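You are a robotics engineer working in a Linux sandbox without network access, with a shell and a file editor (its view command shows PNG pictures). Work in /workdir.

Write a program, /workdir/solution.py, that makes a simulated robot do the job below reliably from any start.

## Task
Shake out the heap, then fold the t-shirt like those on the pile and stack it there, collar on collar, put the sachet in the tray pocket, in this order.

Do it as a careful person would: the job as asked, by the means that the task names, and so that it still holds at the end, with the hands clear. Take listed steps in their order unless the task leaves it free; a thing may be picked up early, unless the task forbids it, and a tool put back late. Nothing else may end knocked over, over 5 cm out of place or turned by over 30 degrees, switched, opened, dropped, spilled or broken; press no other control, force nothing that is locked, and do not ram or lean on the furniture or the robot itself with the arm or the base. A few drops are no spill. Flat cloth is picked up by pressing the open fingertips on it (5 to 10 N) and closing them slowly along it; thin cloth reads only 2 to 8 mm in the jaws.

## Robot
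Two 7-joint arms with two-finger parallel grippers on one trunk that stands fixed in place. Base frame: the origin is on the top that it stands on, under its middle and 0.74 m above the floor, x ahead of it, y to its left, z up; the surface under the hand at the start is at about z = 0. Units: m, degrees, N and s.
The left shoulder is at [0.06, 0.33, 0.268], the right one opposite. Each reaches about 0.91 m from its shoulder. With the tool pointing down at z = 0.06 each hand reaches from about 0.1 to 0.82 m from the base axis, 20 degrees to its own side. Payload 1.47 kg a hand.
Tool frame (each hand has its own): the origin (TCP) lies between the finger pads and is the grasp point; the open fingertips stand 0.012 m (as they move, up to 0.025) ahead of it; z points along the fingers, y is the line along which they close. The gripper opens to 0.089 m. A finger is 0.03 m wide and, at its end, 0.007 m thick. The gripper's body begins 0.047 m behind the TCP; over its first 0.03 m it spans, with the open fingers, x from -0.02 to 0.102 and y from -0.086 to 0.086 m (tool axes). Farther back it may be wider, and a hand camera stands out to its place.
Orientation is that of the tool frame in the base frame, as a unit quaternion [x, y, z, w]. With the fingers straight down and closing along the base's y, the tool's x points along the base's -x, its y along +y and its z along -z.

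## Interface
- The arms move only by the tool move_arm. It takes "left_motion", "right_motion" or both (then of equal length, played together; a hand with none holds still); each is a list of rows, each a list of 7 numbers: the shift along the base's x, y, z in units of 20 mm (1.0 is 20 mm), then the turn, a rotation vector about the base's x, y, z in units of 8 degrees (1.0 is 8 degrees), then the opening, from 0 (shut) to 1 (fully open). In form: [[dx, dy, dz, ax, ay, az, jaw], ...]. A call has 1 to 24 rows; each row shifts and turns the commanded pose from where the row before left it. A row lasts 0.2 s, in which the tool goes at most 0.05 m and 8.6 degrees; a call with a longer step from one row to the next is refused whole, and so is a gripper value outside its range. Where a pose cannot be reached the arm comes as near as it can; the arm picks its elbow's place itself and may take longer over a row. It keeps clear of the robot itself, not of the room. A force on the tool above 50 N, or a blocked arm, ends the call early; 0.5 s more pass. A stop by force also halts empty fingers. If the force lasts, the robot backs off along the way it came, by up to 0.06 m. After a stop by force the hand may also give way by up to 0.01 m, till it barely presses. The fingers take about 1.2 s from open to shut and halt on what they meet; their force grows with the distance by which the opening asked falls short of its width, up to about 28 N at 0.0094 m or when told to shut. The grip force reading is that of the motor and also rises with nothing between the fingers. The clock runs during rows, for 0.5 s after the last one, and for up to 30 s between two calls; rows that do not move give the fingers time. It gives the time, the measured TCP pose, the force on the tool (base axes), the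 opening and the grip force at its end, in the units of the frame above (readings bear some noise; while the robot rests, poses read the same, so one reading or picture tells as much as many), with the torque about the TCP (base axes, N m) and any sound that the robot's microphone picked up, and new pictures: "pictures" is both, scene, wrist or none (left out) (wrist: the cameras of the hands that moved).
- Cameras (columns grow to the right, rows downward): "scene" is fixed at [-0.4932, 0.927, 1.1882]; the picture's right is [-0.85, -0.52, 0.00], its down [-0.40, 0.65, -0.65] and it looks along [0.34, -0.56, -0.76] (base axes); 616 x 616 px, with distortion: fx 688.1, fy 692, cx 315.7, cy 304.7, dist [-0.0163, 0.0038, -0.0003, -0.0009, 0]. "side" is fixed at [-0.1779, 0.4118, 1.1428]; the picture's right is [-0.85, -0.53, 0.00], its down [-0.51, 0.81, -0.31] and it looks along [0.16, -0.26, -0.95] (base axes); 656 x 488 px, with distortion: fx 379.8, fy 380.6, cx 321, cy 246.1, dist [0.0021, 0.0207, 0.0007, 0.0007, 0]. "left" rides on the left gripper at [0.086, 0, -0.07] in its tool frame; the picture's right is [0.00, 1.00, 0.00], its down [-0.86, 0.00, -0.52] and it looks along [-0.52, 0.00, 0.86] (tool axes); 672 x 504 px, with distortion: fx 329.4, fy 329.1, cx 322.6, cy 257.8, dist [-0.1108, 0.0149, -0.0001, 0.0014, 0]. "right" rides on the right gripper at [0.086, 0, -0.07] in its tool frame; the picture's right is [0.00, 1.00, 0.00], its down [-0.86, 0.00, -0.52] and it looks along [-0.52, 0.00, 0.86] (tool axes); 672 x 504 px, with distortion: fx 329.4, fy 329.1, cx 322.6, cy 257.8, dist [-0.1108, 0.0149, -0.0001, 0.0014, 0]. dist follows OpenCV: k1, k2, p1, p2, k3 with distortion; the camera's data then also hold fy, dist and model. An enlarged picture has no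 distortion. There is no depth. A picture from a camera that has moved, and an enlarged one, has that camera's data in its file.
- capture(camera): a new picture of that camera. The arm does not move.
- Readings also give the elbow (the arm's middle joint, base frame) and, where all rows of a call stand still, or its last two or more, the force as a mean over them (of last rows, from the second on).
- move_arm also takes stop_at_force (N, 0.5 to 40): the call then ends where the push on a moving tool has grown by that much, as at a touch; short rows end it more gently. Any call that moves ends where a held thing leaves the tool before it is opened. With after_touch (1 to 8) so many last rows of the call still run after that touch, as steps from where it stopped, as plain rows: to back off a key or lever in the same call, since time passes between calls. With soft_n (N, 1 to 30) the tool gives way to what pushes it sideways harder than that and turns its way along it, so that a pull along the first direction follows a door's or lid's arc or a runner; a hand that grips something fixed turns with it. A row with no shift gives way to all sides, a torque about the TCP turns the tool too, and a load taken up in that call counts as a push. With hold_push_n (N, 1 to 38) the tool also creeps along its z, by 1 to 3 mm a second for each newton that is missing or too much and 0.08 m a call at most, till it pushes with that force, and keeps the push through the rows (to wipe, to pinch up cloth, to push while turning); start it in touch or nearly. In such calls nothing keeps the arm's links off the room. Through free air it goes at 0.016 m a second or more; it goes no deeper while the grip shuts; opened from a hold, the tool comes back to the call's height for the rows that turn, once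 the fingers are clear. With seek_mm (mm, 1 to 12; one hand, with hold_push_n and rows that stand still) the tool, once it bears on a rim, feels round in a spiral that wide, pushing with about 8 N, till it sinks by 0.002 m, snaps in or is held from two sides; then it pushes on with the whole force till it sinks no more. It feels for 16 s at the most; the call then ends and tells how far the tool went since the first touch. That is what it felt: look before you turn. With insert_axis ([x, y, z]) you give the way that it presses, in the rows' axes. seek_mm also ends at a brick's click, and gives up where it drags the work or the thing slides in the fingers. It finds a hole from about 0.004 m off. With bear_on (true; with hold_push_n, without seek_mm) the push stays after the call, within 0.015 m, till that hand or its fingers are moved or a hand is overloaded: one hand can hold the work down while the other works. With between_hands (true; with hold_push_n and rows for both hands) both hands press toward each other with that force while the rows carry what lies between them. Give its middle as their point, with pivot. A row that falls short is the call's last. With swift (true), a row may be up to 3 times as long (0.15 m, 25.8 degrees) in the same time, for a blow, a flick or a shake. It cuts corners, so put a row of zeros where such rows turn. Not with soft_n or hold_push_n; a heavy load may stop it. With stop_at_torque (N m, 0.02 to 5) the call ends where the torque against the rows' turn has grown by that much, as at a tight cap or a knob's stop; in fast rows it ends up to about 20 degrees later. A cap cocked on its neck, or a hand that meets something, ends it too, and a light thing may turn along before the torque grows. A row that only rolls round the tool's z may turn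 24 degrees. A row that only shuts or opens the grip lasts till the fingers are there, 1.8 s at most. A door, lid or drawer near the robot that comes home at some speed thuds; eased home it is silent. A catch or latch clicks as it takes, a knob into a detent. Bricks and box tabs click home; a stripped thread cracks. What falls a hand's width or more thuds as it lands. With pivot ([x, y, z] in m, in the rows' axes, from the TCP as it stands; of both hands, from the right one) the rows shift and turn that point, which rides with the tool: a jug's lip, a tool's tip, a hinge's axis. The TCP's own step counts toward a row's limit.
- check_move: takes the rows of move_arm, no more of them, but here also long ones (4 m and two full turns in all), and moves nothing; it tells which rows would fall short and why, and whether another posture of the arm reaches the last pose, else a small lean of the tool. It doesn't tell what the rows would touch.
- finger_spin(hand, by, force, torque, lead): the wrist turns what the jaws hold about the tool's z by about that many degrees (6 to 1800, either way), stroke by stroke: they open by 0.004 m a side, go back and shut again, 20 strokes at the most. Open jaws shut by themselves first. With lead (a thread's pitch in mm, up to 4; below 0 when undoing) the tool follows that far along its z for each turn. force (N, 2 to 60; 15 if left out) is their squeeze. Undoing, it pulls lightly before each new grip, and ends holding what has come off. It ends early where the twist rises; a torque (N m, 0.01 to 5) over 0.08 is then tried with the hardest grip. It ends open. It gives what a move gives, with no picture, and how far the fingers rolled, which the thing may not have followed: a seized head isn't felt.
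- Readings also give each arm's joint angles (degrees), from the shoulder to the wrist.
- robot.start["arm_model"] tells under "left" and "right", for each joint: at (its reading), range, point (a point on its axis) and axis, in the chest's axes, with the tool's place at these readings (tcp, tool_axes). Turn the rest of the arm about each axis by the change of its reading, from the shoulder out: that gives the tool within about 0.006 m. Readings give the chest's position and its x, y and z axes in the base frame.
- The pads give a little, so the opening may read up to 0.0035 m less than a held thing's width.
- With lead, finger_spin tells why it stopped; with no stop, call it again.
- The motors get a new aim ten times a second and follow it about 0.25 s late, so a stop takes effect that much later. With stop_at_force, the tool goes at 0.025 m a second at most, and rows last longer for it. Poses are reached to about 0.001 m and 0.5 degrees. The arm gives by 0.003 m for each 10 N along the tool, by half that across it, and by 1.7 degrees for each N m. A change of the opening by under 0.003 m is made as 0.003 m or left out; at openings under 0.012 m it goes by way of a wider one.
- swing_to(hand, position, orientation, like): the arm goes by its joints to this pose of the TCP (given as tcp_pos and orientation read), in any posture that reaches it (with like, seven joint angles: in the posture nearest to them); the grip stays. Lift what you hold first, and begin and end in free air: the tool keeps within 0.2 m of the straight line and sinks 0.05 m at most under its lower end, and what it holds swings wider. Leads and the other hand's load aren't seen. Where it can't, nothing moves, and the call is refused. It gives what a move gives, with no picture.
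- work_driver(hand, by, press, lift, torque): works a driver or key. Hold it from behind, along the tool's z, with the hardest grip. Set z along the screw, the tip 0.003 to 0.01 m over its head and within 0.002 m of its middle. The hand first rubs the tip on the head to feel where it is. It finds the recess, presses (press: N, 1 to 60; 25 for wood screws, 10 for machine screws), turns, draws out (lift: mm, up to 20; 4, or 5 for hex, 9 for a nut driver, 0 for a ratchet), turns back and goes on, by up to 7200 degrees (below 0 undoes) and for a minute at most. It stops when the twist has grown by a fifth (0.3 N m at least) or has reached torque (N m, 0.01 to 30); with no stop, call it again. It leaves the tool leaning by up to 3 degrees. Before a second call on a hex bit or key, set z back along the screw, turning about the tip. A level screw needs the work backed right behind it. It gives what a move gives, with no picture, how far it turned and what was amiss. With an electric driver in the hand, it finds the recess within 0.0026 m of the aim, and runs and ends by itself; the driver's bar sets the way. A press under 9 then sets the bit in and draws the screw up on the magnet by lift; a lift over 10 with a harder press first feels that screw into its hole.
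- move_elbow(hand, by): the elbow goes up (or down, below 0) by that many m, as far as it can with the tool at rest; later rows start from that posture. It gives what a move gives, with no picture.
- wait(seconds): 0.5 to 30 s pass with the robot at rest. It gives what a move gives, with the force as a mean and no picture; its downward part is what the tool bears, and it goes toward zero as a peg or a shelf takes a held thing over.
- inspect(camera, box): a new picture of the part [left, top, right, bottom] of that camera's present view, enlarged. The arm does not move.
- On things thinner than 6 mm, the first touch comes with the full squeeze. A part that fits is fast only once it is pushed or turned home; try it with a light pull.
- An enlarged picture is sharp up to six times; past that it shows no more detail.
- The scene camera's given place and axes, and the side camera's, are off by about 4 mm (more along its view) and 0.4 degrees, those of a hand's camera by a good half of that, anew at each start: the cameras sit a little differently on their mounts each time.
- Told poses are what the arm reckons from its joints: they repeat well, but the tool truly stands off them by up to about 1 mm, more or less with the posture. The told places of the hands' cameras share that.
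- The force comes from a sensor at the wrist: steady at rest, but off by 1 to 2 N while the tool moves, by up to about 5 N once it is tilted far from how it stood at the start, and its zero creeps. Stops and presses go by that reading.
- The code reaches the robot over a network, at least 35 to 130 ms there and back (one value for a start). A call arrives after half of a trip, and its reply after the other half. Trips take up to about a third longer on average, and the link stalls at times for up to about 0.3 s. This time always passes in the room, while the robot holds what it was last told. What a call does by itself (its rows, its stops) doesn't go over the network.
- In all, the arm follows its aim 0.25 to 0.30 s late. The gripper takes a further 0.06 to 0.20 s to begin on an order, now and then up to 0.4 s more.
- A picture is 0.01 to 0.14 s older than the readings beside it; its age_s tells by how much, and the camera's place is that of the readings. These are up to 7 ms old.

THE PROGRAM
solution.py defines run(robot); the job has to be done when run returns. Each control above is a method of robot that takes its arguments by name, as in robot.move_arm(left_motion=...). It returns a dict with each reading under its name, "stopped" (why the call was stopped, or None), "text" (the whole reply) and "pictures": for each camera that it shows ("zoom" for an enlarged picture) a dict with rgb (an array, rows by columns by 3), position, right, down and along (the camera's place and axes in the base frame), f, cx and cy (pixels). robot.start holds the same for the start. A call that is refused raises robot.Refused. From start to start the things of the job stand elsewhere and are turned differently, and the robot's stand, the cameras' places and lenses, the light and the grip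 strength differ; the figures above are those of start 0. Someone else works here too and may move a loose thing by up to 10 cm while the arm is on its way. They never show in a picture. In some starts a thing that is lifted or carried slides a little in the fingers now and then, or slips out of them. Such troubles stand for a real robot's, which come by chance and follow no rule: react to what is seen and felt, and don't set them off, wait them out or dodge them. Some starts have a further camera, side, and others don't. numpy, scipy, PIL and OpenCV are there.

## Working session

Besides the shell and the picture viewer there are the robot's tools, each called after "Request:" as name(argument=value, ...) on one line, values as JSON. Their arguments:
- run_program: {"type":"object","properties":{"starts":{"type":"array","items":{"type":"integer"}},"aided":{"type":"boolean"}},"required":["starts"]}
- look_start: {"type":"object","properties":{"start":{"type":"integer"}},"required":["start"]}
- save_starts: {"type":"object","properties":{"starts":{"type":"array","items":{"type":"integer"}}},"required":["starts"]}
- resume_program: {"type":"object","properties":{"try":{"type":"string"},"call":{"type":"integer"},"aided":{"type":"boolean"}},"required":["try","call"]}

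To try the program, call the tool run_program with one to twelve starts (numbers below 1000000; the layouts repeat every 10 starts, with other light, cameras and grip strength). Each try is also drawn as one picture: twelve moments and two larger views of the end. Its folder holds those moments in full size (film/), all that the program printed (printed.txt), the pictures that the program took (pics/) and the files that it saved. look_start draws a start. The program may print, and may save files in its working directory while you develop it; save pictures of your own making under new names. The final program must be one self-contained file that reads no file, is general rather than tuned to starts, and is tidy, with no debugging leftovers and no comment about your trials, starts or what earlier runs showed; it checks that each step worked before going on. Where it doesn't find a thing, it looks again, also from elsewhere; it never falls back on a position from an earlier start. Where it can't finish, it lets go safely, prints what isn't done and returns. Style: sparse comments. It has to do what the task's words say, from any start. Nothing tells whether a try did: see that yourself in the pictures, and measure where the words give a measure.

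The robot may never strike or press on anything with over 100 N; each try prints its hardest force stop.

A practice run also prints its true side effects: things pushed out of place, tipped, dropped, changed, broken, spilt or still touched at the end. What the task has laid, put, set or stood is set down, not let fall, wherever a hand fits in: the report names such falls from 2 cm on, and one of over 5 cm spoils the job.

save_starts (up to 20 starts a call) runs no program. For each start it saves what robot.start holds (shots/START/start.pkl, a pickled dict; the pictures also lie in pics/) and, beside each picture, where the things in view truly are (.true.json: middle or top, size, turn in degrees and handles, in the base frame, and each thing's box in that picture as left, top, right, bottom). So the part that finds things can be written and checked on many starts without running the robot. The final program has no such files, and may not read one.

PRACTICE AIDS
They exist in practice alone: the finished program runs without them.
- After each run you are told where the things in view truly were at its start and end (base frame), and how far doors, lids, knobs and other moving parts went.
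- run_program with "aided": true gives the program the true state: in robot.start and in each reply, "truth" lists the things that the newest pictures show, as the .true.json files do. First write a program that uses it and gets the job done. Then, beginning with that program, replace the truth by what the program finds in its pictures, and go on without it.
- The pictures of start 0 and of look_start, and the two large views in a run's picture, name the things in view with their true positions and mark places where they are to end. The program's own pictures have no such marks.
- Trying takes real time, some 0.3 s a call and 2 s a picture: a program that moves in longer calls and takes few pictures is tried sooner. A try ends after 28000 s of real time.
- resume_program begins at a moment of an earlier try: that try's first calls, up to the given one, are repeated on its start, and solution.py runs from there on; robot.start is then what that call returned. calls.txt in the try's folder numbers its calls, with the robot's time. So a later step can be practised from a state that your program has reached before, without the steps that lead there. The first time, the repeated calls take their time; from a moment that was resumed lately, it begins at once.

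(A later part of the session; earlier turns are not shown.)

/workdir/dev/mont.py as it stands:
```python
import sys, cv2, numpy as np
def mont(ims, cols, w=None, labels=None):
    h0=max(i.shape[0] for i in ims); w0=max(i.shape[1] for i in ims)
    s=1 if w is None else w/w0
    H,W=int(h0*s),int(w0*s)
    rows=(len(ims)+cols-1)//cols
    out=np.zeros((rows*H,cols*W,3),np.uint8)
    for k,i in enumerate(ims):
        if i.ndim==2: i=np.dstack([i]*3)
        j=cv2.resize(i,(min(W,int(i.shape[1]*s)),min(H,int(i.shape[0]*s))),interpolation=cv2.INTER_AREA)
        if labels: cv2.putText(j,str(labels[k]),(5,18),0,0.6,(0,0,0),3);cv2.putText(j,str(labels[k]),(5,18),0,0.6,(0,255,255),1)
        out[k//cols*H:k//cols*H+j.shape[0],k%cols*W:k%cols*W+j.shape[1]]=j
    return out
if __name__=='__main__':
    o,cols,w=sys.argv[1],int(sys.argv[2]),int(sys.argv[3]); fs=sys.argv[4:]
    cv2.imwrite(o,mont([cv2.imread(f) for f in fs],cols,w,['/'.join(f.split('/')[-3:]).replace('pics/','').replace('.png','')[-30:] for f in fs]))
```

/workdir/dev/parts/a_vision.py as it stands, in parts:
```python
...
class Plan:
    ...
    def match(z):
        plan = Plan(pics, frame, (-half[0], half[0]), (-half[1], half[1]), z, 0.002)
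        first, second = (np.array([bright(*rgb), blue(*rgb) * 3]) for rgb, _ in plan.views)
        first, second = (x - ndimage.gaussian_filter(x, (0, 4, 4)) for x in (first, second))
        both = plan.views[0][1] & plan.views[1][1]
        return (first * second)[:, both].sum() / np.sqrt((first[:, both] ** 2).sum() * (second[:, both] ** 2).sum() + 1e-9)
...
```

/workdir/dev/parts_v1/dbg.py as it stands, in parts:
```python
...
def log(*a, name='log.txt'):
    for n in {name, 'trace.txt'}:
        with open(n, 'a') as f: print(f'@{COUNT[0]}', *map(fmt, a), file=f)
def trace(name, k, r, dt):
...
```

Request:
run_program(starts=[60,61,62,63,64,65,66,67,68,69])

```text
start 60: the program ran to its end; ended at 570 s after 274 calls; force stops 0; side effects: none; picture: runs/020_start60/film.png
truly, at the start (base frame, m): blue t-shirt middle [0.323, -0.261, 0.028], its own corners (two of the hem, then the upper outer ends) [[0.26, -0.244, 0.002], [0.29, -0.331, 0.002], [0.32, -0.357, 0.001], [0.278, -0.179, 0.001]], the middle of its top edge [0.423, -0.28, 0.002], 20% lying open; sachet middle [0.075, -0.155, 0.011], turned -110.0 degrees; tray pocket top [0.001, 0.541, 0.008], turned 92.0 degrees; crank wheel middle [0.434, 0.2, 0.775], turned -90.0 degrees; lid board middle [0.519, 0.135, 0.746], turned -90.0 degrees
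truly, at the end (base frame, m): blue t-shirt middle [0.49, 0.005, 0.008], its own corners (two of the hem, then the upper outer ends) [[0.645, 0.165, 0.015], [0.367, 0.22, 0.009], [0.308, -0.093, 0.001], [0.592, -0.07, 0.005]], the middle of its top edge [0.549, -0.054, 0.002], 66% lying open; sachet middle [0.075, -0.155, 0.011], turned -110.0 degrees; tray pocket top [0.001, 0.541, 0.008], turned 92.0 degrees; folded t-shirt middle [0.168, 0.544, 0.039], turned -88.0 degrees; folded t-shirt middle [0.177, 0.547, 0.018], turned -89.0 degrees
Shaking out again: the cloth was not picked up
Shaking out again: the left hand holds nothing
Shaking out again: it found no way there; nothing moved
Folding again: the t-shirt could not be spread flat
Shaking out again: a hand fell short of its place
Letting go where the hands are: a hand fell short of its place
Folding again: a hand fell short of its place
Not done: folding and stacking the t-shirt, putting the sachet in the pocket (a hand fell short of its place).

start 61: the program ran to its end; ended at 493 s after 364 calls; force stops 0; side effects: none; picture: runs/020_start61/film.png
truly, at the start (base frame, m): blue t-shirt middle [0.325, -0.181, 0.028], its own corners (two of the hem, then the upper outer ends) [[0.259, -0.176, 0.002], [0.305, -0.256, 0.002], [0.34, -0.276, 0.001], [0.265, -0.109, 0.001]], the middle of its top edge [0.426, -0.181, 0.002], 21% lying open; sachet middle [0.081, -0.141, 0.011], turned -115.0 degrees; tray pocket top [-0.014, 0.533, 0.008], turned 95.0 degrees; crank wheel middle [0.434, 0.2, 0.775], turned -90.0 degrees; lid board middle [0.519, 0.135, 0.746], turned -90.0 degrees
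truly, at the end (base frame, m): blue t-shirt middle [0.518, 0.039, 0.017], its own corners (two of the hem, then the upper outer ends) [[0.4, 0.061, 0.024], [0.456, 0.02, 0.004], [0.531, 0.192, 0.001], [0.475, -0.038, 0.001]], the middle of its top edge [0.685, 0.042, 0.009], 36% lying open; sachet middle [0.081, -0.141, 0.011], turned -115.0 degrees; tray pocket top [-0.014, 0.533, 0.008], turned 95.0 degrees; crank wheel middle [0.434, 0.2, 0.775], turned -90.0 degrees; lid board middle [0.519, 0.135, 0.746], turned -90.0 degrees
ed up
Shaking out again: the t-shirt is out of reach
Shaking out again: the t-shirt is out of reach
Shaking out again: the t-shirt is out of reach
Shaking out again: the t-shirt is out of reach
Folding again: the t-shirt could not be spread flat
Shaking out again: the t-shirt is out of reach
Shaking out again: the t-shirt is out of reach
Shaking out again: the t-shirt is out of reach
Shaking out again: the t-shirt is out of reach
Shaking out again: the t-shirt is out of reach
Shaking out again: the t-shirt is out of reach
Shaking out again: the t-shirt is out of reach
Shaking out again: the t-shirt is out of reach
Shaking out again: the t-shirt is out of reach
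Shaking out again: the t-shirt is out of reach
Shaking out again: the t-shirt is out of reach
Shaking out again: the t-shirt is out of reach
Shaking out again: the t-shirt is out of reach
Shaking out again: the t-shirt is out of reach
Folding again: the t-shirt could not be spread flat
Shaking out again: the t-shirt is out of reach
Shaking out again: the t-shirt is out of reach
Shaking out again: the t-shirt is out of reach
Shaking out again: the t-shirt is out of reach
Shaking out again: the t-shirt is out of reach
Shaking out again: the t-shirt is out of reach
Shaking out again: the t-shirt is out of reach
Shaking out again: the t-shirt is out of reach
Shaking out again: the t-shirt is out of reach
Shaking out again: the t-shirt is out of reach
Shaking out again: the t-shirt is out of reach
Shaking out again: the t-shirt is out of reach
Shaking out again: the t-shirt is out of reach
Shaking out again: the t-shirt is out of reach
Folding again: the t-shirt could not be spread flat
Shaking out again: the t-shirt is out of reach
Shaking out again: the t-shirt is out of reach
Shaking out again: the t-shirt is out of reach
Shaking out again: the t-shirt is out of reach
Shaking out again: the t-shirt is out of reach
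Shaking out again: the t-shirt is out of reach
Shaking out again: the t-shirt is out of reach
Shaking out again: the t-shirt is out of reach
Shaking out again: the t-shirt is out of reach
Shaking out again: the t-shirt is out of reach
Shaking out again: the t-shirt is out of reach
Shaking out again: the t-shirt is out of reach
Shaking out again: the t-shirt is out of reach
Shaking out again: the t-shirt is out of reach
Folding again: the t-shirt could not be spread flat
Not done: folding and stacking the t-shirt, putting the sachet in the pocket (the t-shirt could not be folded and stacked).

start 62: the program ran to its end; ended at 2164 s after 932 calls; force stops 0; side effects: none; picture: runs/020_start62/film.png
truly, at the start (base frame, m): blue t-shirt middle [0.322, -0.241, 0.028], its own corners (two of the hem, then the upper outer ends) [[0.263, -0.212, 0.002], [0.276, -0.303, 0.002], [0.301, -0.335, 0.001], [0.293, -0.152, 0.001]], the middle of its top edge [0.417, -0.279, 0.002], 20% lying open; sachet middle [0.063, -0.142, 0.011], turned -123.0 degrees; tray pocket top [0.008, 0.574, 0.008], turned 88.0 degrees
truly, at the end (base frame, m): blue t-shirt middle [0.431, 0.031, 0.021], its own corners (two of the hem, then the upper outer ends) [[0.258, 0.115, 0.009], [0.282, -0.005, 0.015], [0.39, 0.098, 0.046], [0.4, -0.07, 0.009]], the middle of its top edge [0.544, 0.021, 0.035], 32% lying open; sachet middle [0.063, -0.142, 0.011], turned -123.0 degrees; tray pocket top [0.008, 0.574, 0.008], turned 88.0 degrees; folded t-shirt middle [0.174, 0.565, 0.039], turned -92.0 degrees; folded t-shirt middle [0.181, 0.565, 0.018], turned -93.0 degrees; linen tray middle [0.132, 0.569, 0.013], turned -92.0 degrees
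Shaking out again: the cloth was not picked up
Shaking out again: the left hand holds nothing
Shaking out again: the left hand holds nothing
Shaking out again: the right hand holds nothing
Shaking out again: the right hand holds nothing
Folding again: the t-shirt could not be spread flat
Shaking out again: the left hand holds nothing
Shaking out again: the left hand holds nothing
Shaking out again: the right hand holds nothing
Folding again: the t-shirt could not be spread flat
Shaking out again: the left hand holds nothing
Shaking out again: the right hand holds nothing
Folding again: the t-shirt could not be spread flat
Shaking out again: the right hand holds nothing
Shaking out again: the left hand holds nothing
Shaking out again: the left hand holds nothing
Shaking out again: the right hand holds nothing
Shaking out again: the left hand holds nothing
Folding again: the t-shirt could not be spread flat
Not done: folding and stacking the t-shirt, putting the sachet in the pocket (the t-shirt could not be folded and stacked).

start 63: the program ran to its end; ended at 2171 s after 935 calls; force stops 0; side effects: none; picture: runs/020_start63/film.png
truly, at the start (base frame, m): blue t-shirt middle [0.326, -0.269, 0.028], its own corners (two of the hem, then the upper outer ends) [[0.264, -0.249, 0.002], [0.289, -0.337, 0.002], [0.318, -0.366, 0.001], [0.286, -0.185, 0.001]], the middle of its top edge [0.425, -0.294, 0.002], 20% lying open; sachet middle [0.097, -0.112, 0.011], turned -103.0 degrees; tray pocket top [-0.013, 0.545, 0.008], turned 100.0 degrees
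truly, at the end (base frame, m): blue t-shirt middle [0.388, 0.042, 0.008], its own corners (two of the hem, then the upper outer ends) [[0.468, 0.017, 0.021], [0.392, -0.2, 0.003], [0.148, 0.04, 0.004], [0.545, 0.151, 0.003]], the middle of its top edge [0.342, 0.202, 0.002], 65% lying open; sachet middle [0.097, -0.112, 0.011], turned -103.0 degrees; tray pocket top [-0.013, 0.545, 0.008], turned 100.0 degrees
Shaking out again: the left hand holds nothing
Shaking out again: the right hand holds nothing
Shaking out again: the left hand holds nothing
Shaking out again: the left hand holds nothing
Shaking out again: the left hand holds nothing
Folding again: the t-shirt could not be spread flat
Shaking out again: the right hand holds nothing
Shaking out again: the left hand holds nothing
Shaking out again: the left hand holds nothing
Shaking out again: the right hand holds nothing
Folding again: the t-shirt could not be spread flat
Shaking out again: the left hand holds nothing
Shaking out again: the cloth was not picked up
Letting go where the hands are: a hand fell short of its place
Shaking out again: the left hand holds nothing
Folding again: the t-shirt could not be spread flat
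Shaking out again: the cloth was not picked up
Shaking out again: it found no way there; nothing moved
Shaking out again: the cloth was not picked up
Folding again: the t-shirt could not be spread flat
Not done: folding and stacking the t-shirt, putting the sachet in the pocket (the t-shirt could not be folded and stacked).

start 64: the program ran to its end; ended at 418 s after 199 calls; force stops 0; side effects: none; picture: runs/020_start64/film.png
truly, at the start (base frame, m): blue t-shirt middle [0.336, -0.162, 0.028], its own corners (two of the hem, then the upper outer ends) [[0.272, -0.146, 0.002], [0.304, -0.233, 0.002], [0.335, -0.259, 0.001], [0.289, -0.081, 0.001]], the middle of its top edge [0.436, -0.179, 0.002], 20% lying open; sachet middle [0.11, -0.163, 0.011], turned -64.0 degrees; tray pocket top [-0.015, 0.571, 0.008], turned 93.0 degrees
truly, at the end (base frame, m): blue t-shirt middle [0.145, 0.59, 0.063], its own corners (two of the hem, then the upper outer ends) [[0.232, 0.653, 0.064], [0.226, 0.564, 0.055], [0.187, 0.557, 0.063], [0.105, 0.637, 0.06]], the middle of its top edge [0.254, 0.618, 0.052], 25% lying open; sachet middle [-0.015, 0.58, 0.019], turned -178.0 degrees; tray pocket top [-0.015, 0.571, 0.008], turned 93.0 degrees; folded t-shirt middle [0.152, 0.577, 0.039], turned -86.0 degrees; linen tray middle [0.11, 0.577, 0.013], turned -87.0 degrees; folded t-shirt middle [0.161, 0.581, 0.018], turned -88.0 degrees
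Done.

start 65: the program ran to its end; ended at 2222 s after 1000 calls; force stops 1, the hardest at 50 N; side effects: none; picture: runs/020_start65/film.png
truly, at the start (base frame, m): blue t-shirt middle [0.339, -0.179, 0.028], its own corners (two of the hem, then the upper outer ends) [[0.278, -0.157, 0.002], [0.3, -0.246, 0.002], [0.329, -0.275, 0.001], [0.301, -0.094, 0.001]], the middle of its top edge [0.437, -0.206, 0.002], 20% lying open; sachet middle [0.072, -0.156, 0.011], turned -75.0 degrees; tray pocket top [0.022, 0.523, 0.008], turned 106.0 degrees
truly, at the end (base frame, m): blue t-shirt middle [0.181, 0.571, 0.062], its own corners (two of the hem, then the upper outer ends) [[0.258, 0.618, 0.058], [0.275, 0.566, 0.058], [0.191, 0.627, 0.064], [0.24, 0.551, 0.059]], the middle of its top edge [0.288, 0.598, 0.05], 27% lying open; sachet middle [0.007, 0.59, 0.019], turned -168.0 degrees; tray pocket top [0.021, 0.526, 0.008], turned 105.0 degrees; folded t-shirt middle [0.176, 0.566, 0.039], turned -74.0 degrees; linen tray middle [0.142, 0.559, 0.013], turned -75.0 degrees; folded t-shirt middle [0.189, 0.575, 0.018], turned -75.0 degrees
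Shaking out again: the cloth was not picked up
Shaking out again: the cloth was not picked up
Shaking out again: the left hand holds nothing
Shaking out again: the left hand holds nothing
Folding again: the t-shirt could not be spread flat
Shaking out again: a hand fell short of its place
Letting go where the hands are: a hand fell short of its place
Shaking out again: the cloth was not picked up
Shaking out again: the left hand holds nothing
Shaking out again: the right hand holds nothing
Folding again: the t-shirt could not be spread flat
Shaking out again: a hand fell short of its place
Folding again: the t-shirt could not be spread flat
Shaking out again: the left hand holds nothing
Done.

start 66: the program ran to its end; ended at 788 s after 447 calls; force stops 0; side effects: none; picture: runs/020_start66/film.png
truly, at the start (base frame, m): blue t-shirt middle [0.345, -0.198, 0.028], its own corners (two of the hem, then the upper outer ends) [[0.281, -0.183, 0.002], [0.314, -0.269, 0.002], [0.345, -0.295, 0.001], [0.297, -0.118, 0.001]], the middle of its top edge [0.446, -0.214, 0.002], 20% lying open; sachet middle [0.092, -0.159, 0.011], turned -86.0 degrees; tray pocket top [0.019, 0.575, 0.008], turned 88.0 degrees; lid board middle [0.519, 0.135, 0.746], turned -90.0 degrees
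truly, at the end (base frame, m): blue t-shirt middle [0.46, -0.033, 0.014], its own corners (two of the hem, then the upper outer ends) [[0.668, -0.062, 0.001], [0.433, -0.028, 0.008], [0.347, -0.06, 0.001], [0.428, 0.032, 0.039]], the middle of its top edge [0.432, 0.029, 0.022], 38% lying open; sachet middle [0.092, -0.159, 0.011], turned -86.0 degrees; tray pocket top [0.019, 0.575, 0.008], turned 88.0 degrees; lid board middle [0.519, 0.135, 0.746], turned -90.0 degrees
Shaking out again: the controller broke the call off; the robot may have moved
Shaking out again: the cloth was not picked up
Shaking out again: the left hand holds nothing
Folding again: the t-shirt could not be spread flat
Shaking out again: a hand fell short of its place
Shaking out again: the cloth was not picked up
Shaking out again: the t-shirt is out of reach
Shaking out again: the t-shirt is out of reach
Shaking out again: the t-shirt is out of reach
Shaking out again: the t-shirt is out of reach
Shaking out again: the t-shirt is out of reach
Shaking out again: the t-shirt is out of reach
Shaking out again: the t-shirt is out of reach
Shaking out again: the t-shirt is out of reach
Shaking out again: the t-shirt is out of reach
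Shaking out again: the t-shirt is out of reach
Shaking out again: the t-shirt is out of reach
Folding again: the t-shirt could not be spread flat
Shaking out again: the t-shirt is out of reach
Shaking out again: the t-shirt is out of reach
Shaking out again: the t-shirt is out of reach
Shaking out again: the t-shirt is out of reach
Shaking out again: the t-shirt is out of reach
Shaking out again: the t-shirt is out of reach
Shaking out again: the t-shirt is out of reach
Shaking out again: the t-shirt is out of reach
Shaking out again: the t-shirt is out of reach
Shaking out again: the t-shirt is out of reach
Shaking out again: the t-shirt is out of reach
Shaking out again: the t-shirt is out of reach
Shaking out again: the t-shirt is out of reach
Shaking out again: the t-shirt is out of reach
Folding again: the t-shirt could not be spread flat
Shaking out again: the t-shirt is out of reach
Shaking out again: the t-shirt is out of reach
Shaking out again: the t-shirt is out of reach
Shaking out again: the t-shirt is out of reach
Shaking out again: the t-shirt is out of reach
Shaking out again: the t-shirt is out of reach
Shaking out again: the t-shirt is out of reach
Shaking out again: the t-shirt is out of reach
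Shaking out again: the t-shirt is out of reach
Shaking out again: the t-shirt is out of reach
Shaking out again: the t-shirt is out of reach
Shaking out again: the t-shirt is out of reach
Shaking out again: the t-shirt is out of reach
Shaking out again: the t-shirt is out of reach
Folding again: the t-shirt could not be spread flat
Not done: folding and stacking the t-shirt, putting the sachet in the pocket (the t-shirt could not be folded and stacked).

start 67: the program ran to its end; ended at 2121 s after 941 calls; force stops 0; side effects: none; picture: runs/020_start67/film.png
truly, at the start (base frame, m): blue t-shirt middle [0.342, -0.175, 0.028], its own corners (two of the hem, then the upper outer ends) [[0.281, -0.15, 0.002], [0.3, -0.24, 0.002], [0.327, -0.27, 0.001], [0.307, -0.088, 0.001]], the middle of its top edge [0.438, -0.206, 0.002], 21% lying open; sachet middle [0.076, -0.141, 0.011], turned -95.0 degrees; tray pocket top [-0.006, 0.576, 0.008], turned 88.0 degrees
truly, at the end (base frame, m): blue t-shirt middle [0.493, 0.037, 0.009], its own corners (two of the hem, then the upper outer ends) [[0.293, -0.096, 0.002], [0.326, 0.165, 0.003], [0.528, 0.232, 0.004], [0.562, -0.15, 0.017]], the middle of its top edge [0.554, 0.052, 0.002], 64% lying open; sachet middle [0.076, -0.141, 0.011], turned -95.0 degrees; tray pocket top [-0.006, 0.576, 0.008], turned 88.0 degrees
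Shaking out again: the right hand holds nothing
Shaking out again: the cloth was not picked up
Shaking out again: it found no way there; nothing moved
Folding again: the t-shirt could not be spread flat
Shaking out again: the right hand holds nothing
Shaking out again: it found no way there; nothing moved
Shaking out again: it found no way there; nothing moved
Folding again: the t-shirt could not be spread flat
Shaking out again: the right hand holds nothing
Shaking out again: the right hand holds nothing
Shaking out again: the right hand holds nothing
Folding again: the t-shirt could not be spread flat
Shaking out again: the left hand holds nothing
Shaking out again: the left hand holds nothing
Shaking out again: the cloth was not picked up
Shaking out again: the right hand holds nothing
Shaking out again: the cloth was not picked up
Folding again: the t-shirt could not be spread flat
Not done: folding and stacking the t-shirt, putting the sachet in the pocket (the t-shirt could not be folded and stacked).

start 68: the program ran to its end; ended at 1722 s after 826 calls; force stops 1, the hardest at 50 N; side effects: none; picture: runs/020_start68/film.png
truly, at the start (base frame, m): blue t-shirt middle [0.353, -0.16, 0.028], its own corners (two of the hem, then the upper outer ends) [[0.288, -0.159, 0.002], [0.338, -0.236, 0.002], [0.374, -0.255, 0.001], [0.29, -0.092, 0.001]], the middle of its top edge [0.455, -0.155, 0.002], 20% lying open; sachet middle [0.163, -0.142, 0.011], turned -110.0 degrees; tray pocket top [0.025, 0.549, 0.008], turned 88.0 degrees
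truly, at the end (base frame, m): blue t-shirt middle [0.334, -0.011, 0.024], its own corners (two of the hem, then the upper outer ends) [[0.358, 0.093, 0.005], [0.406, 0.049, 0.046], [0.232, -0.051, 0.036], [0.294, -0.108, 0.001]], the middle of its top edge [0.218, -0.075, 0.01], 22% lying open; sachet middle [0.157, -0.143, 0.011], turned -106.0 degrees; tray pocket top [0.025, 0.549, 0.008], turned 88.0 degrees; folded t-shirt middle [0.191, 0.541, 0.039], turned -91.0 degrees; folded t-shirt middle [0.198, 0.541, 0.018], turned -93.0 degrees; linen tray middle [0.15, 0.545, 0.013], turned -92.0 degrees
Shaking out again: the left hand holds nothing
Shaking out again: the left hand holds nothing
Shaking out again: the right hand holds nothing
Shaking out again: the left hand holds nothing
Folding again: the t-shirt could not be spread flat
Shaking out again: it found no way there; nothing moved
Shaking out again: it found no way there; nothing moved
Shaking out again: it found no way there; nothing moved
Shaking out again: it found no way there; nothing moved
Shaking out again: it found no way there; nothing moved
Shaking out again: it found no way there; nothing moved
Shaking out again: it found no way there; nothing moved
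Shaking out again: it found no way there; nothing moved
Shaking out again: it found no way there; nothing moved
Shaking out again: it found no way there; nothing moved
Shaking out again: it found no way there; nothing moved
Shaking out again: it found no way there; nothing moved
Shaking out again: it found no way there; nothing moved
Folding again: the t-shirt could not be spread flat
Shaking out again: a hand fell short of its place
Shaking out again: the cloth was not picked up
Folding again: the t-shirt could not be spread flat
Shaking out again: the left hand holds nothing
Shaking out again: the left hand holds nothing
Shaking out again: the left hand holds nothing
Folding again: the t-shirt could not be spread flat
Not done: folding and stacking the t-shirt, putting the sachet in the pocket (the t-shirt could not be folded and stacked).

start 69: the program ran to its end; ended at 1282 s after 561 calls; force stops 0; side effects: none; picture: runs/020_start69/film.png
truly, at the start (base frame, m): blue t-shirt middle [0.36, -0.195, 0.028], its own corners (two of the hem, then the upper outer ends) [[0.295, -0.198, 0.002], [0.35, -0.272, 0.002], [0.388, -0.288, 0.001], [0.292, -0.131, 0.001]], the middle of its top edge [0.461, -0.182, 0.002], 20% lying open; sachet middle [0.069, -0.125, 0.011], turned -103.0 degrees; tray pocket top [-0.011, 0.545, 0.008], turned 99.0 degrees; crank wheel middle [0.434, 0.2, 0.775], turned -90.0 degrees; lid board middle [0.519, 0.135, 0.746], turned -90.0 degrees
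truly, at the end (base frame, m): blue t-shirt middle [0.143, 0.576, 0.063], its own corners (two of the hem, then the upper outer ends) [[0.211, 0.616, 0.061], [0.236, 0.565, 0.056], [0.2, 0.552, 0.057], [0.12, 0.648, 0.062]], the middle of its top edge [0.253, 0.609, 0.051], 27% lying open; sachet middle [-0.018, 0.579, 0.019], turned 8.0 degrees; tray pocket top [-0.011, 0.545, 0.008], turned 99.0 degrees; folded t-shirt middle [0.151, 0.568, 0.039], turned -80.0 degrees; linen tray middle [0.113, 0.565, 0.013], turned -81.0 degrees; folded t-shirt middle [0.162, 0.577, 0.018], turned -82.0 degrees
Shaking out again: the cloth was not picked up
Shaking out again: the left hand holds nothing
Shaking out again: the right hand holds nothing
Shaking out again: the left hand holds nothing
Shaking out again: the right hand holds nothing
Folding again: the t-shirt could not be spread flat
Shaking out again: the right hand holds nothing
Shaking out again: the left hand holds nothing
Shaking out again: the cloth was not picked up
Shaking out again: the cloth was not picked up
Done.
```

```bash
cd /workdir; python - <<'E'
import cv2,glob,sys,os
sys.path.insert(0,'dev')
from mont import mont
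import numpy as np
ims=[];lab=[]
for s in range(60,70):
    fs=sorted(glob.glob(f'runs/020_start{s}/d*_spread.jpg'),key=lambda f:int(os.path.basename(f)[1:].split('_')[0]))[1:13]
    for k in range(12):
        if k<len(fs):
            im=cv2.imread(fs[k]); c=np.zeros((620,620,3),np.uint8); im=im[:620,:620]; c[:im.shape[0],:im.shape[1]]=im
            ims.append(c); lab.append(f'{s} '+os.path.basename(fs[k])[1:-11])
        else: ims.append(np.zeros((620,620,3),np.uint8)); lab.append('')
cv2.imwrite('view/a.jpg',mont(ims,12,160,lab))
E
for s in 60 61 62 63 67; do echo == $s; grep "flat\|span\|FAILED" runs/020_start$s/log.txt | grep -v "spread\|ends" | head -7 | cut -c1-190; done
```

```text
== 60
@19 FAILED the cloth was not picked up
@55 span 0.357
@83 span 0.365
@95 FAILED the left hand holds nothing
@130 span 0.364
@146 span 0.333
@154 FAILED it found no way there; nothing moved
== 61
@22 span 0.421
@34 FAILED the right hand holds nothing
@70 span 0.387
@86 span 0.274
@102 span 0.291
@118 span 0.311
@131 FAILED the cloth was not picked up
== 62
@22 span 0.416
@38 span 0.294
@48 flat {turn: -0.617, mid: [0.62  0.025], length: 0.440, lo: [0.143 0.144], hi: [0.159 0.159], shoulders: [0.047, 0.045], sleeves: [0.188, 0.228], area: 0.135}
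@54 FAILED the cloth was not picked up
@91 FAILED the left hand holds nothing
@127 span 0.333
@157 FAILED the left hand holds nothing
== 63
@24 span 0.401
@42 span 0.283
@52 flat {turn: 0.327, mid: [0.601 0.026], length: 0.414, lo: [0.145 0.143], hi: [0.191 0.175], shoulders: [0.071, 0.047], sleeves: [0.219, 0.215], area: 0.127}
@59 FAILED the left hand holds nothing
@91 FAILED the right hand holds nothing
@124 span 0.389
@141 span 0.282
== 67
@18 FAILED the right hand holds nothing
@56 span 0.333
@69 FAILED the cloth was not picked up
@108 span 0.194
@124 span 0.290
@134 flat {turn: -15.751, mid: [0.623 0.04 ], length: 0.302, lo: [0.096 0.166], hi: [0.193 0.205], shoulders: [-0.014, 0.037], sleeves: [0.161, 0.201], area: 0.102}
@143 span 0.292
```

View /workdir/view/a.jpg

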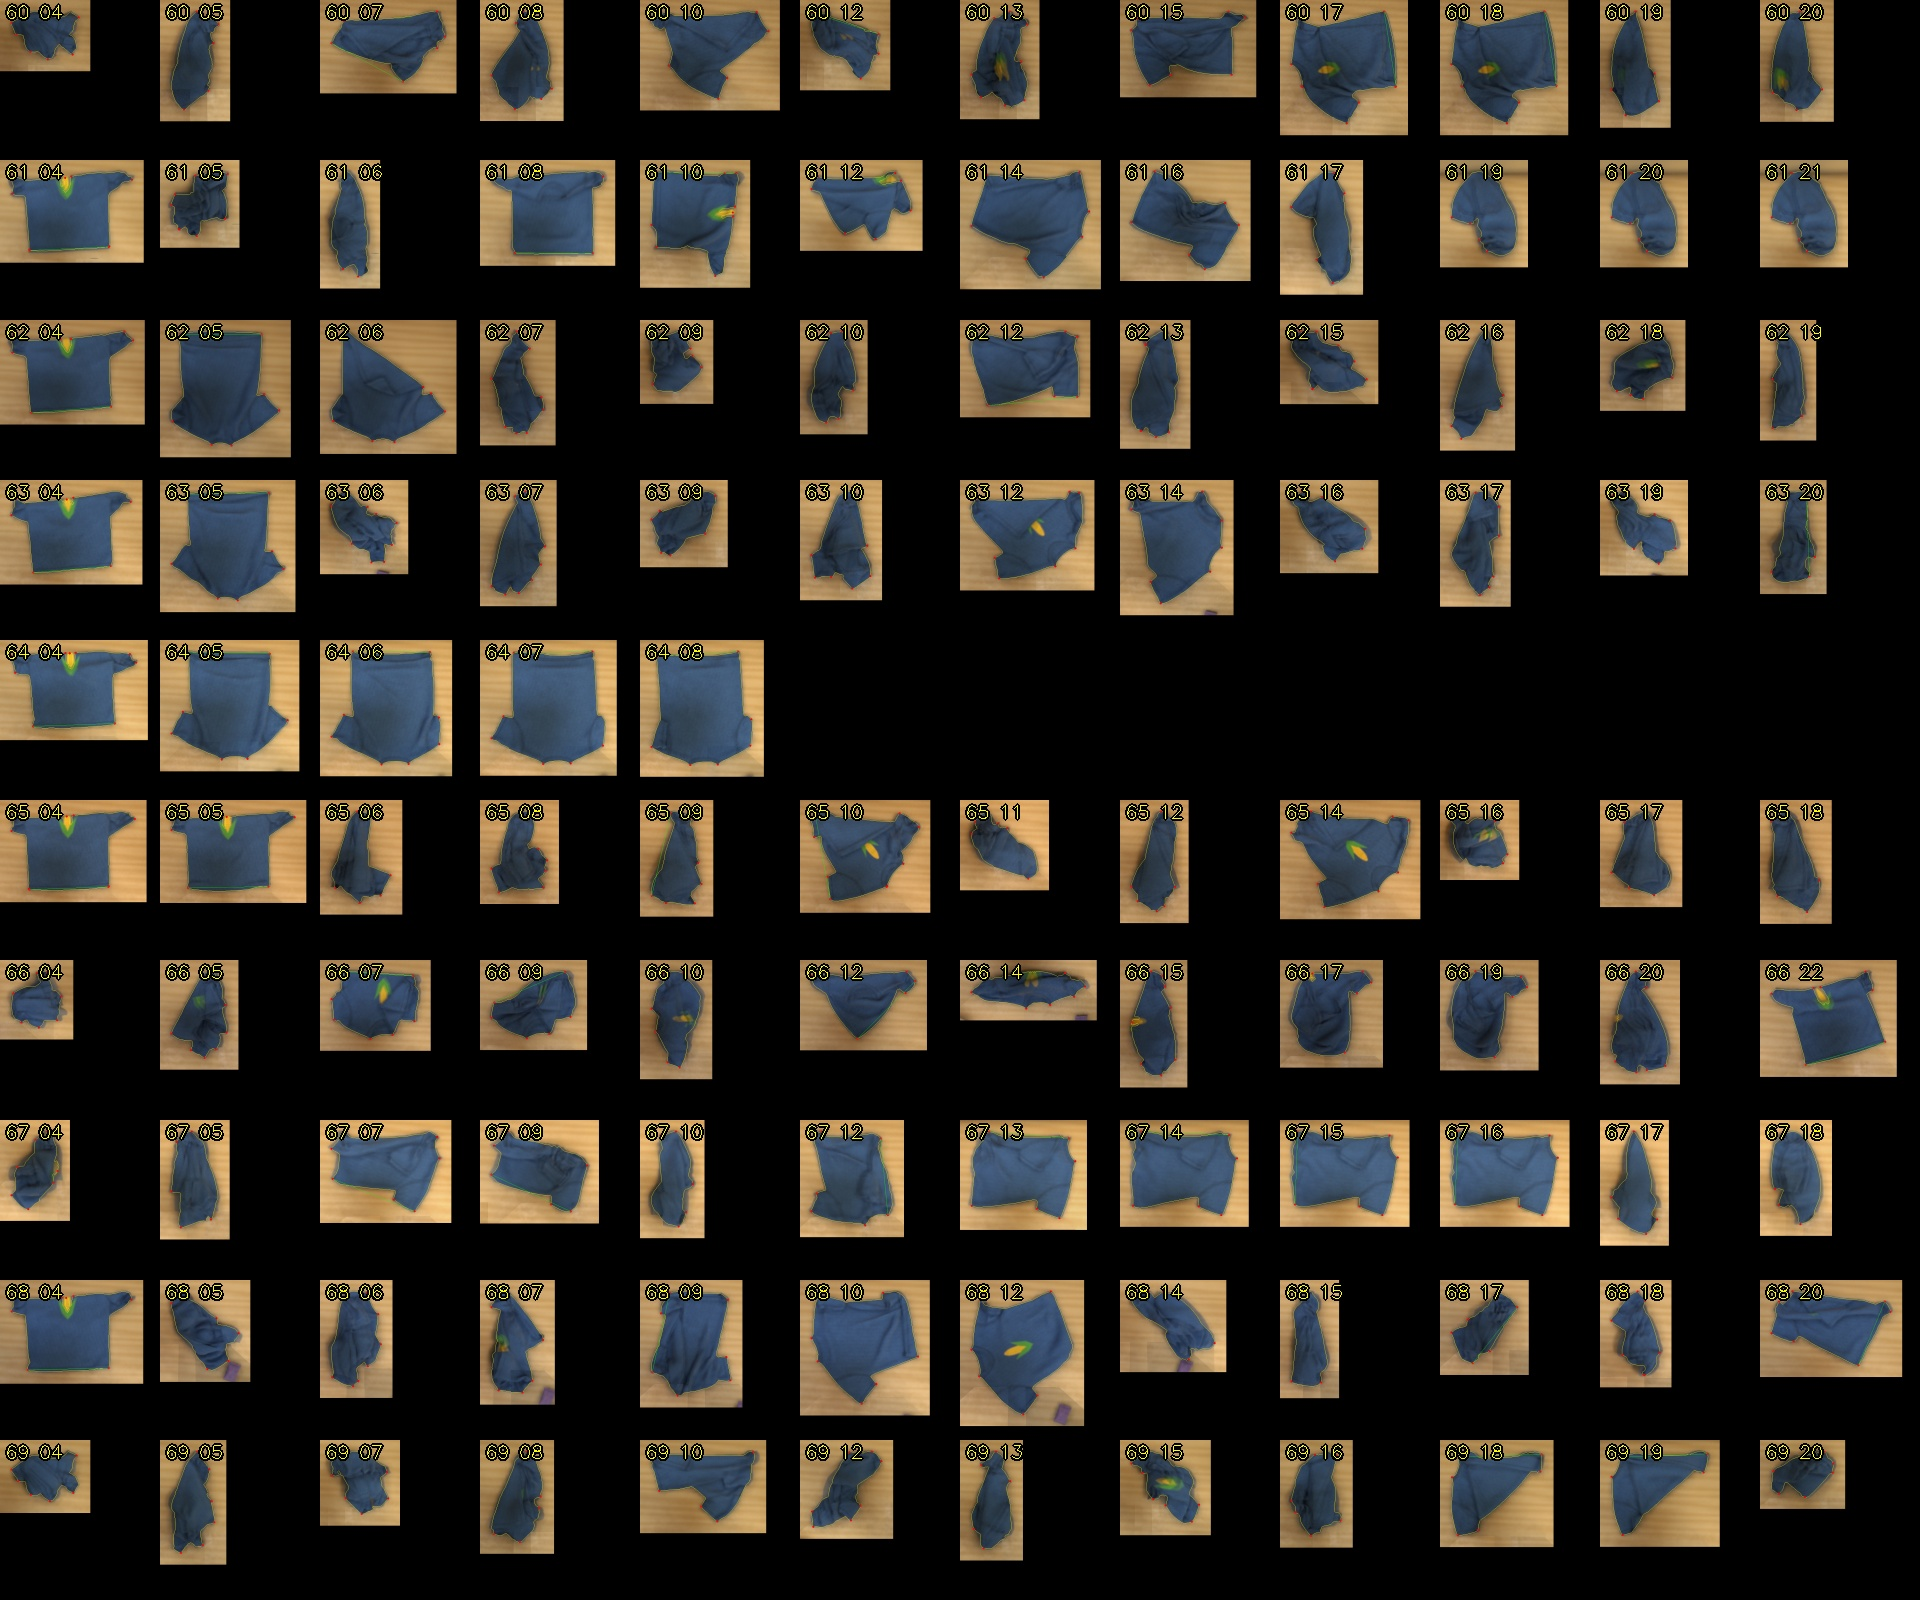

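```bash
cd /workdir && for s in 60 61 62 63 65 67 68 69; do echo == $s; grep -B6 -m1 "FAILED" runs/020_start$s/trace.txt | grep -v "^@.*d0" | sed 's/q=.*//; s/real=[0-9.]*//' | cut -c1-150; done; echo; grep -h -B5 "broke the call" runs/020_start66/trace.txt | cut -c1-200 | head; python - <<'E'
import re,glob,numpy as np
W=[]
for f in glob.glob('runs/020*/trace.txt'):
    for m in re.finditer(r' [lr] \[.*?\] w=([\d.]+) g=([\d.]+)',open(f).read()):
        w,g=float(m[1]),float(m[2])
        if w<0.012: W.append((w,g))
W=np.array(W)
for lo,hi in ((-1,0.0002),(0.0002,0.0011),(0.0011,0.002),(0.002,0.003),(0.003,0.005),(0.005,0.012)):
    g=W[(W[:,0]>lo)&(W[:,0]<=hi),1]; print(lo,hi,len(g),np.percentile(g,[0,5,20,50,95]) if len(g) else '')
E
```

```text
== 60
     l [0.2589, -0.1891, 0.0319] w=0.0019 g=14.7 F=[0.4, 0.1, 6.3] 
     r [0.3298, -0.3534, 0.0292] w=0.007 g=3.9 F=[0.0, 1.4, 6.1] 
@18 move_arm t=36.3 
     r [0.3272, -0.3453, 0.0301] w=0.0454 g=0.8 F=[-0.9, -0.2, 5.9] 
@19 move_arm t=44.5 
     r [0.3276, -0.3435, 0.0308] w=0.0083 g=3.6 F=[-0.5, 2.2, 6.0] 
@19 FAILED the cloth was not picked up
== 61
@33 move_arm t=75.5 
     l [0.3147, 0.1568, 0.0269] w=0.0041 g=27.6 F=[0.2, 0.4, 6.2] 
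     r [0.3257, -0.1094, 0.0261] w=0.0075 g=6.8 F=[-0.2, 0.1, 5.9] 
@34 move_arm t=78.5 
     l [0.2572, 0.1641, 0.4967] w=0.0041 g=27.4 F=[0.2, 0.0, -0.4] 
     r [0.2578, -0.1042, 0.4969] w=0.0065 g=3.8 F=[0.0, 0.1, -0.6] 
@34 FAILED the right hand holds nothing
== 62
     l [0.5962, 0.1626, 0.0264] w=0.0072 g=3.4 F=[-1.0, 0.1, 6.5] 
     r [0.597, -0.1131, 0.0273] w=0.0032 g=21.7 F=[0.2, 0.0, 5.0] 
@53 move_arm t=122.3 
     l [0.5861, 0.1637, 0.0274] w=0.0449 g=0.7 F=[0.8, -0.3, 1.0] 
@54 move_arm t=130.9 
     l [0.5855, 0.1633, 0.0273] w=0.0065 g=3.8 F=[1.2, -0.5, 4.7] 
@54 FAILED the cloth was not picked up
== 63
     r [0.5798, -0.1155, 0.0284] w=0.0448 g=0.6 F=[0.8, 0.7, 3.1] 
@58 move_arm t=143.8 
     r [0.5805, -0.1153, 0.0283] w=0.0024 g=26.4 F=[1.7, 0.9, 6.0] 
@59 move_arm t=148.0 
     l [0.2608, 0.1725, 0.4958] w=0.0064 g=3.2 F=[0.0, -0.4, -0.4] 
     r [0.2578, -0.112, 0.4949] w=0.0024 g=26.0 F=[0.2, 0.5, -0.6] 
@59 FAILED the left hand holds nothing
== 65
     l [0.2993, 0.1664, 0.0265] w=0.0077 g=3.3 F=[1.0, 0.1, 6.2] 
     r [0.3088, -0.1002, 0.027] w=0.0061 g=4.1 F=[0.0, 1.2, 6.0] 
@34 move_arm t=79.2 
     l [0.3041, 0.1692, 0.028] w=0.0448 g=0.1 F=[0.4, 0.5, 0.8] 
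@35 move_arm t=88.0 
     l [0.3062, 0.1683, 0.0277] w=0.008 g=3.6 F=[-1.0, 0.2, 5.1] 
@35 FAILED the cloth was not picked up
== 67
@17 move_arm t=38.1 
     l [0.2861, -0.0896, 0.0262] w=0.0024 g=27.6 F=[0.2, 0.5, 7.3] 
     r [0.3387, -0.2634, 0.032] w=0.0048 g=5.4 F=[-0.3, 0.3, 6.6] 
@18 move_arm t=41.5 
     l [0.2595, 0.1233, 0.4959] w=0.0024 g=27.6 F=[0.0, -0.1, -0.1] 
     r [0.2583, -0.0614, 0.4972] w=0.0043 g=3.5 F=[-0.1, 0.2, -0.5] 
@18 FAILED the right hand holds nothing
== 68
@33 move_arm t=71.0 
     l [0.3317, 0.1727, 0.0266] w=0.007 g=4.5 F=[1.6, 0.2, 5.9] 
     r [0.3381, -0.1029, 0.0264] w=0.0047 g=6.6 F=[0.5, -0.3, 6.0] 
@34 move_arm t=74.0 
     l [0.2578, 0.1686, 0.4958] w=0.0062 g=2.5 F=[-0.1, 0.3, 0.0] 
     r [0.2581, -0.109, 0.4951] w=0.0043 g=5.2 F=[-0.3, 0.1, -0.4] 
@34 FAILED the left hand holds nothing
== 69
     l [0.2782, -0.1458, 0.0332] w=0.002 g=22.4 F=[0.9, 0.0, 5.7] 
     r [0.3975, -0.2793, 0.0292] w=0.0069 g=3.0 F=[-1.3, 1.8, 5.7] 
@18 move_arm t=37.3 
     r [0.3937, -0.2724, 0.0306] w=0.0452 g=0.5 F=[-0.9, 0.3, 5.5] 
@19 move_arm t=45.8 
     r [0.3926, -0.2705, 0.0295] w=0.0073 g=3.3 F=[-0.8, 0.1, 6.8] 
@19 FAILED the cloth was not picked up

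@15 swing_to t=26.8 real=2.4
     l [0.274, -0.1231, 0.1492] w=0.0888 g=0.2 F=[-0.4, 0.2, -0.2] q=[60, 9, 5, 120, -3, 48, 119]
@16 move_arm t=28.2 real=7.3
     l [0.2739, -0.1233, 0.033] w=0.0449 g=0.3 F=[-0.3, 0.0, 1.5] q=[64, 22, 1, 124, -3, 30, 119]
     r [0.3533, -0.2882, 0.0316] w=0.0449 g=0.9 F=[-0.2, 0.4, 2.6] q=[8, -7, -1, 164, 8, 23, -11]
@16 refused move_arm None None the controller broke the call off; the robot may have moved
@16 FAILED the controller broke the call off; the robot may have moved
-1 0.0002 0 
0.0002 0.0011 0 
0.0011 0.002 29 [ 0.2  13.84 18.78 27.9  28.3 ]
0.002 0.003 244 [13.3  18.   24.1  27.45 28.3 ]
0.003 0.005 1691 [ 2.8  7.9 23.4 27.6 28.3]
0.005 0.012 1361 [ 2.2  3.1  4.2  6.1 24. ]
```

```bash
cd /workdir && cat > /tmp/v.py <<'E'
import cv2,glob,sys,os,re
sys.path.insert(0,'dev')
from mont import mont
import numpy as np
def pad(f):
    im=cv2.imread(f); c=np.zeros((560,620,3),np.uint8); im=im[:560,:620]; c[:im.shape[0],:im.shape[1]]=im; return c
ims=[];lab=[]
for d in sorted(glob.glob('runs/'+sys.argv[1]+'*')):
    L=open(d+'/log.txt').read().splitlines()
    for i,l in enumerate(L):
        m=re.match(r'@(\d+) (d\d+) ends',l)
        if m and int(m[1])>20 and i+2<len(L) and 'span' in L[i+1] and 'spread' in L[i+2]:
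            n=L[i+2].split()[1]
            ims+=[pad(f'{d}/{m[2]}_ends.jpg'),pad(f'{d}/{n}_spread.jpg')]; lab+=[d[-2:]+m[2],L[i+1].split()[-1]]
a,b=int(sys.argv[2]),int(sys.argv[3]); print(len(ims)//2)
cv2.imwrite('view/a.jpg',mont(ims[2*a:2*b],10,195,lab[2*a:2*b]))
E
python /tmp/v.py 020 0 50
```

```text
[ WARN:0@0.054] global loadsave.cpp:275 findDecoder imread_('runs/020_start63/FAILED_spread.jpg'): can't open/read file: check file path/integrity
Traceback (most recent call last):
  File "/tmp/v.py", line 14, in <module>
    ims+=[pad(f'{d}/{m[2]}_ends.jpg'),pad(f'{d}/{n}_spread.jpg')]; lab+=[d[-2:]+m[2],L[i+1].split()[-1]]
                                      ~~~^^^^^^^^^^^^^^^^^^^^^^^
  File "/tmp/v.py", line 6, in pad
    im=cv2.imread(f); c=np.zeros((560,620,3),np.uint8); im=im[:560,:620]; c[:im.shape[0],:im.shape[1]]=im; return c
                                                           ~~^^^^^^^^^^^
TypeError: 'NoneType' object is not subscriptable
```

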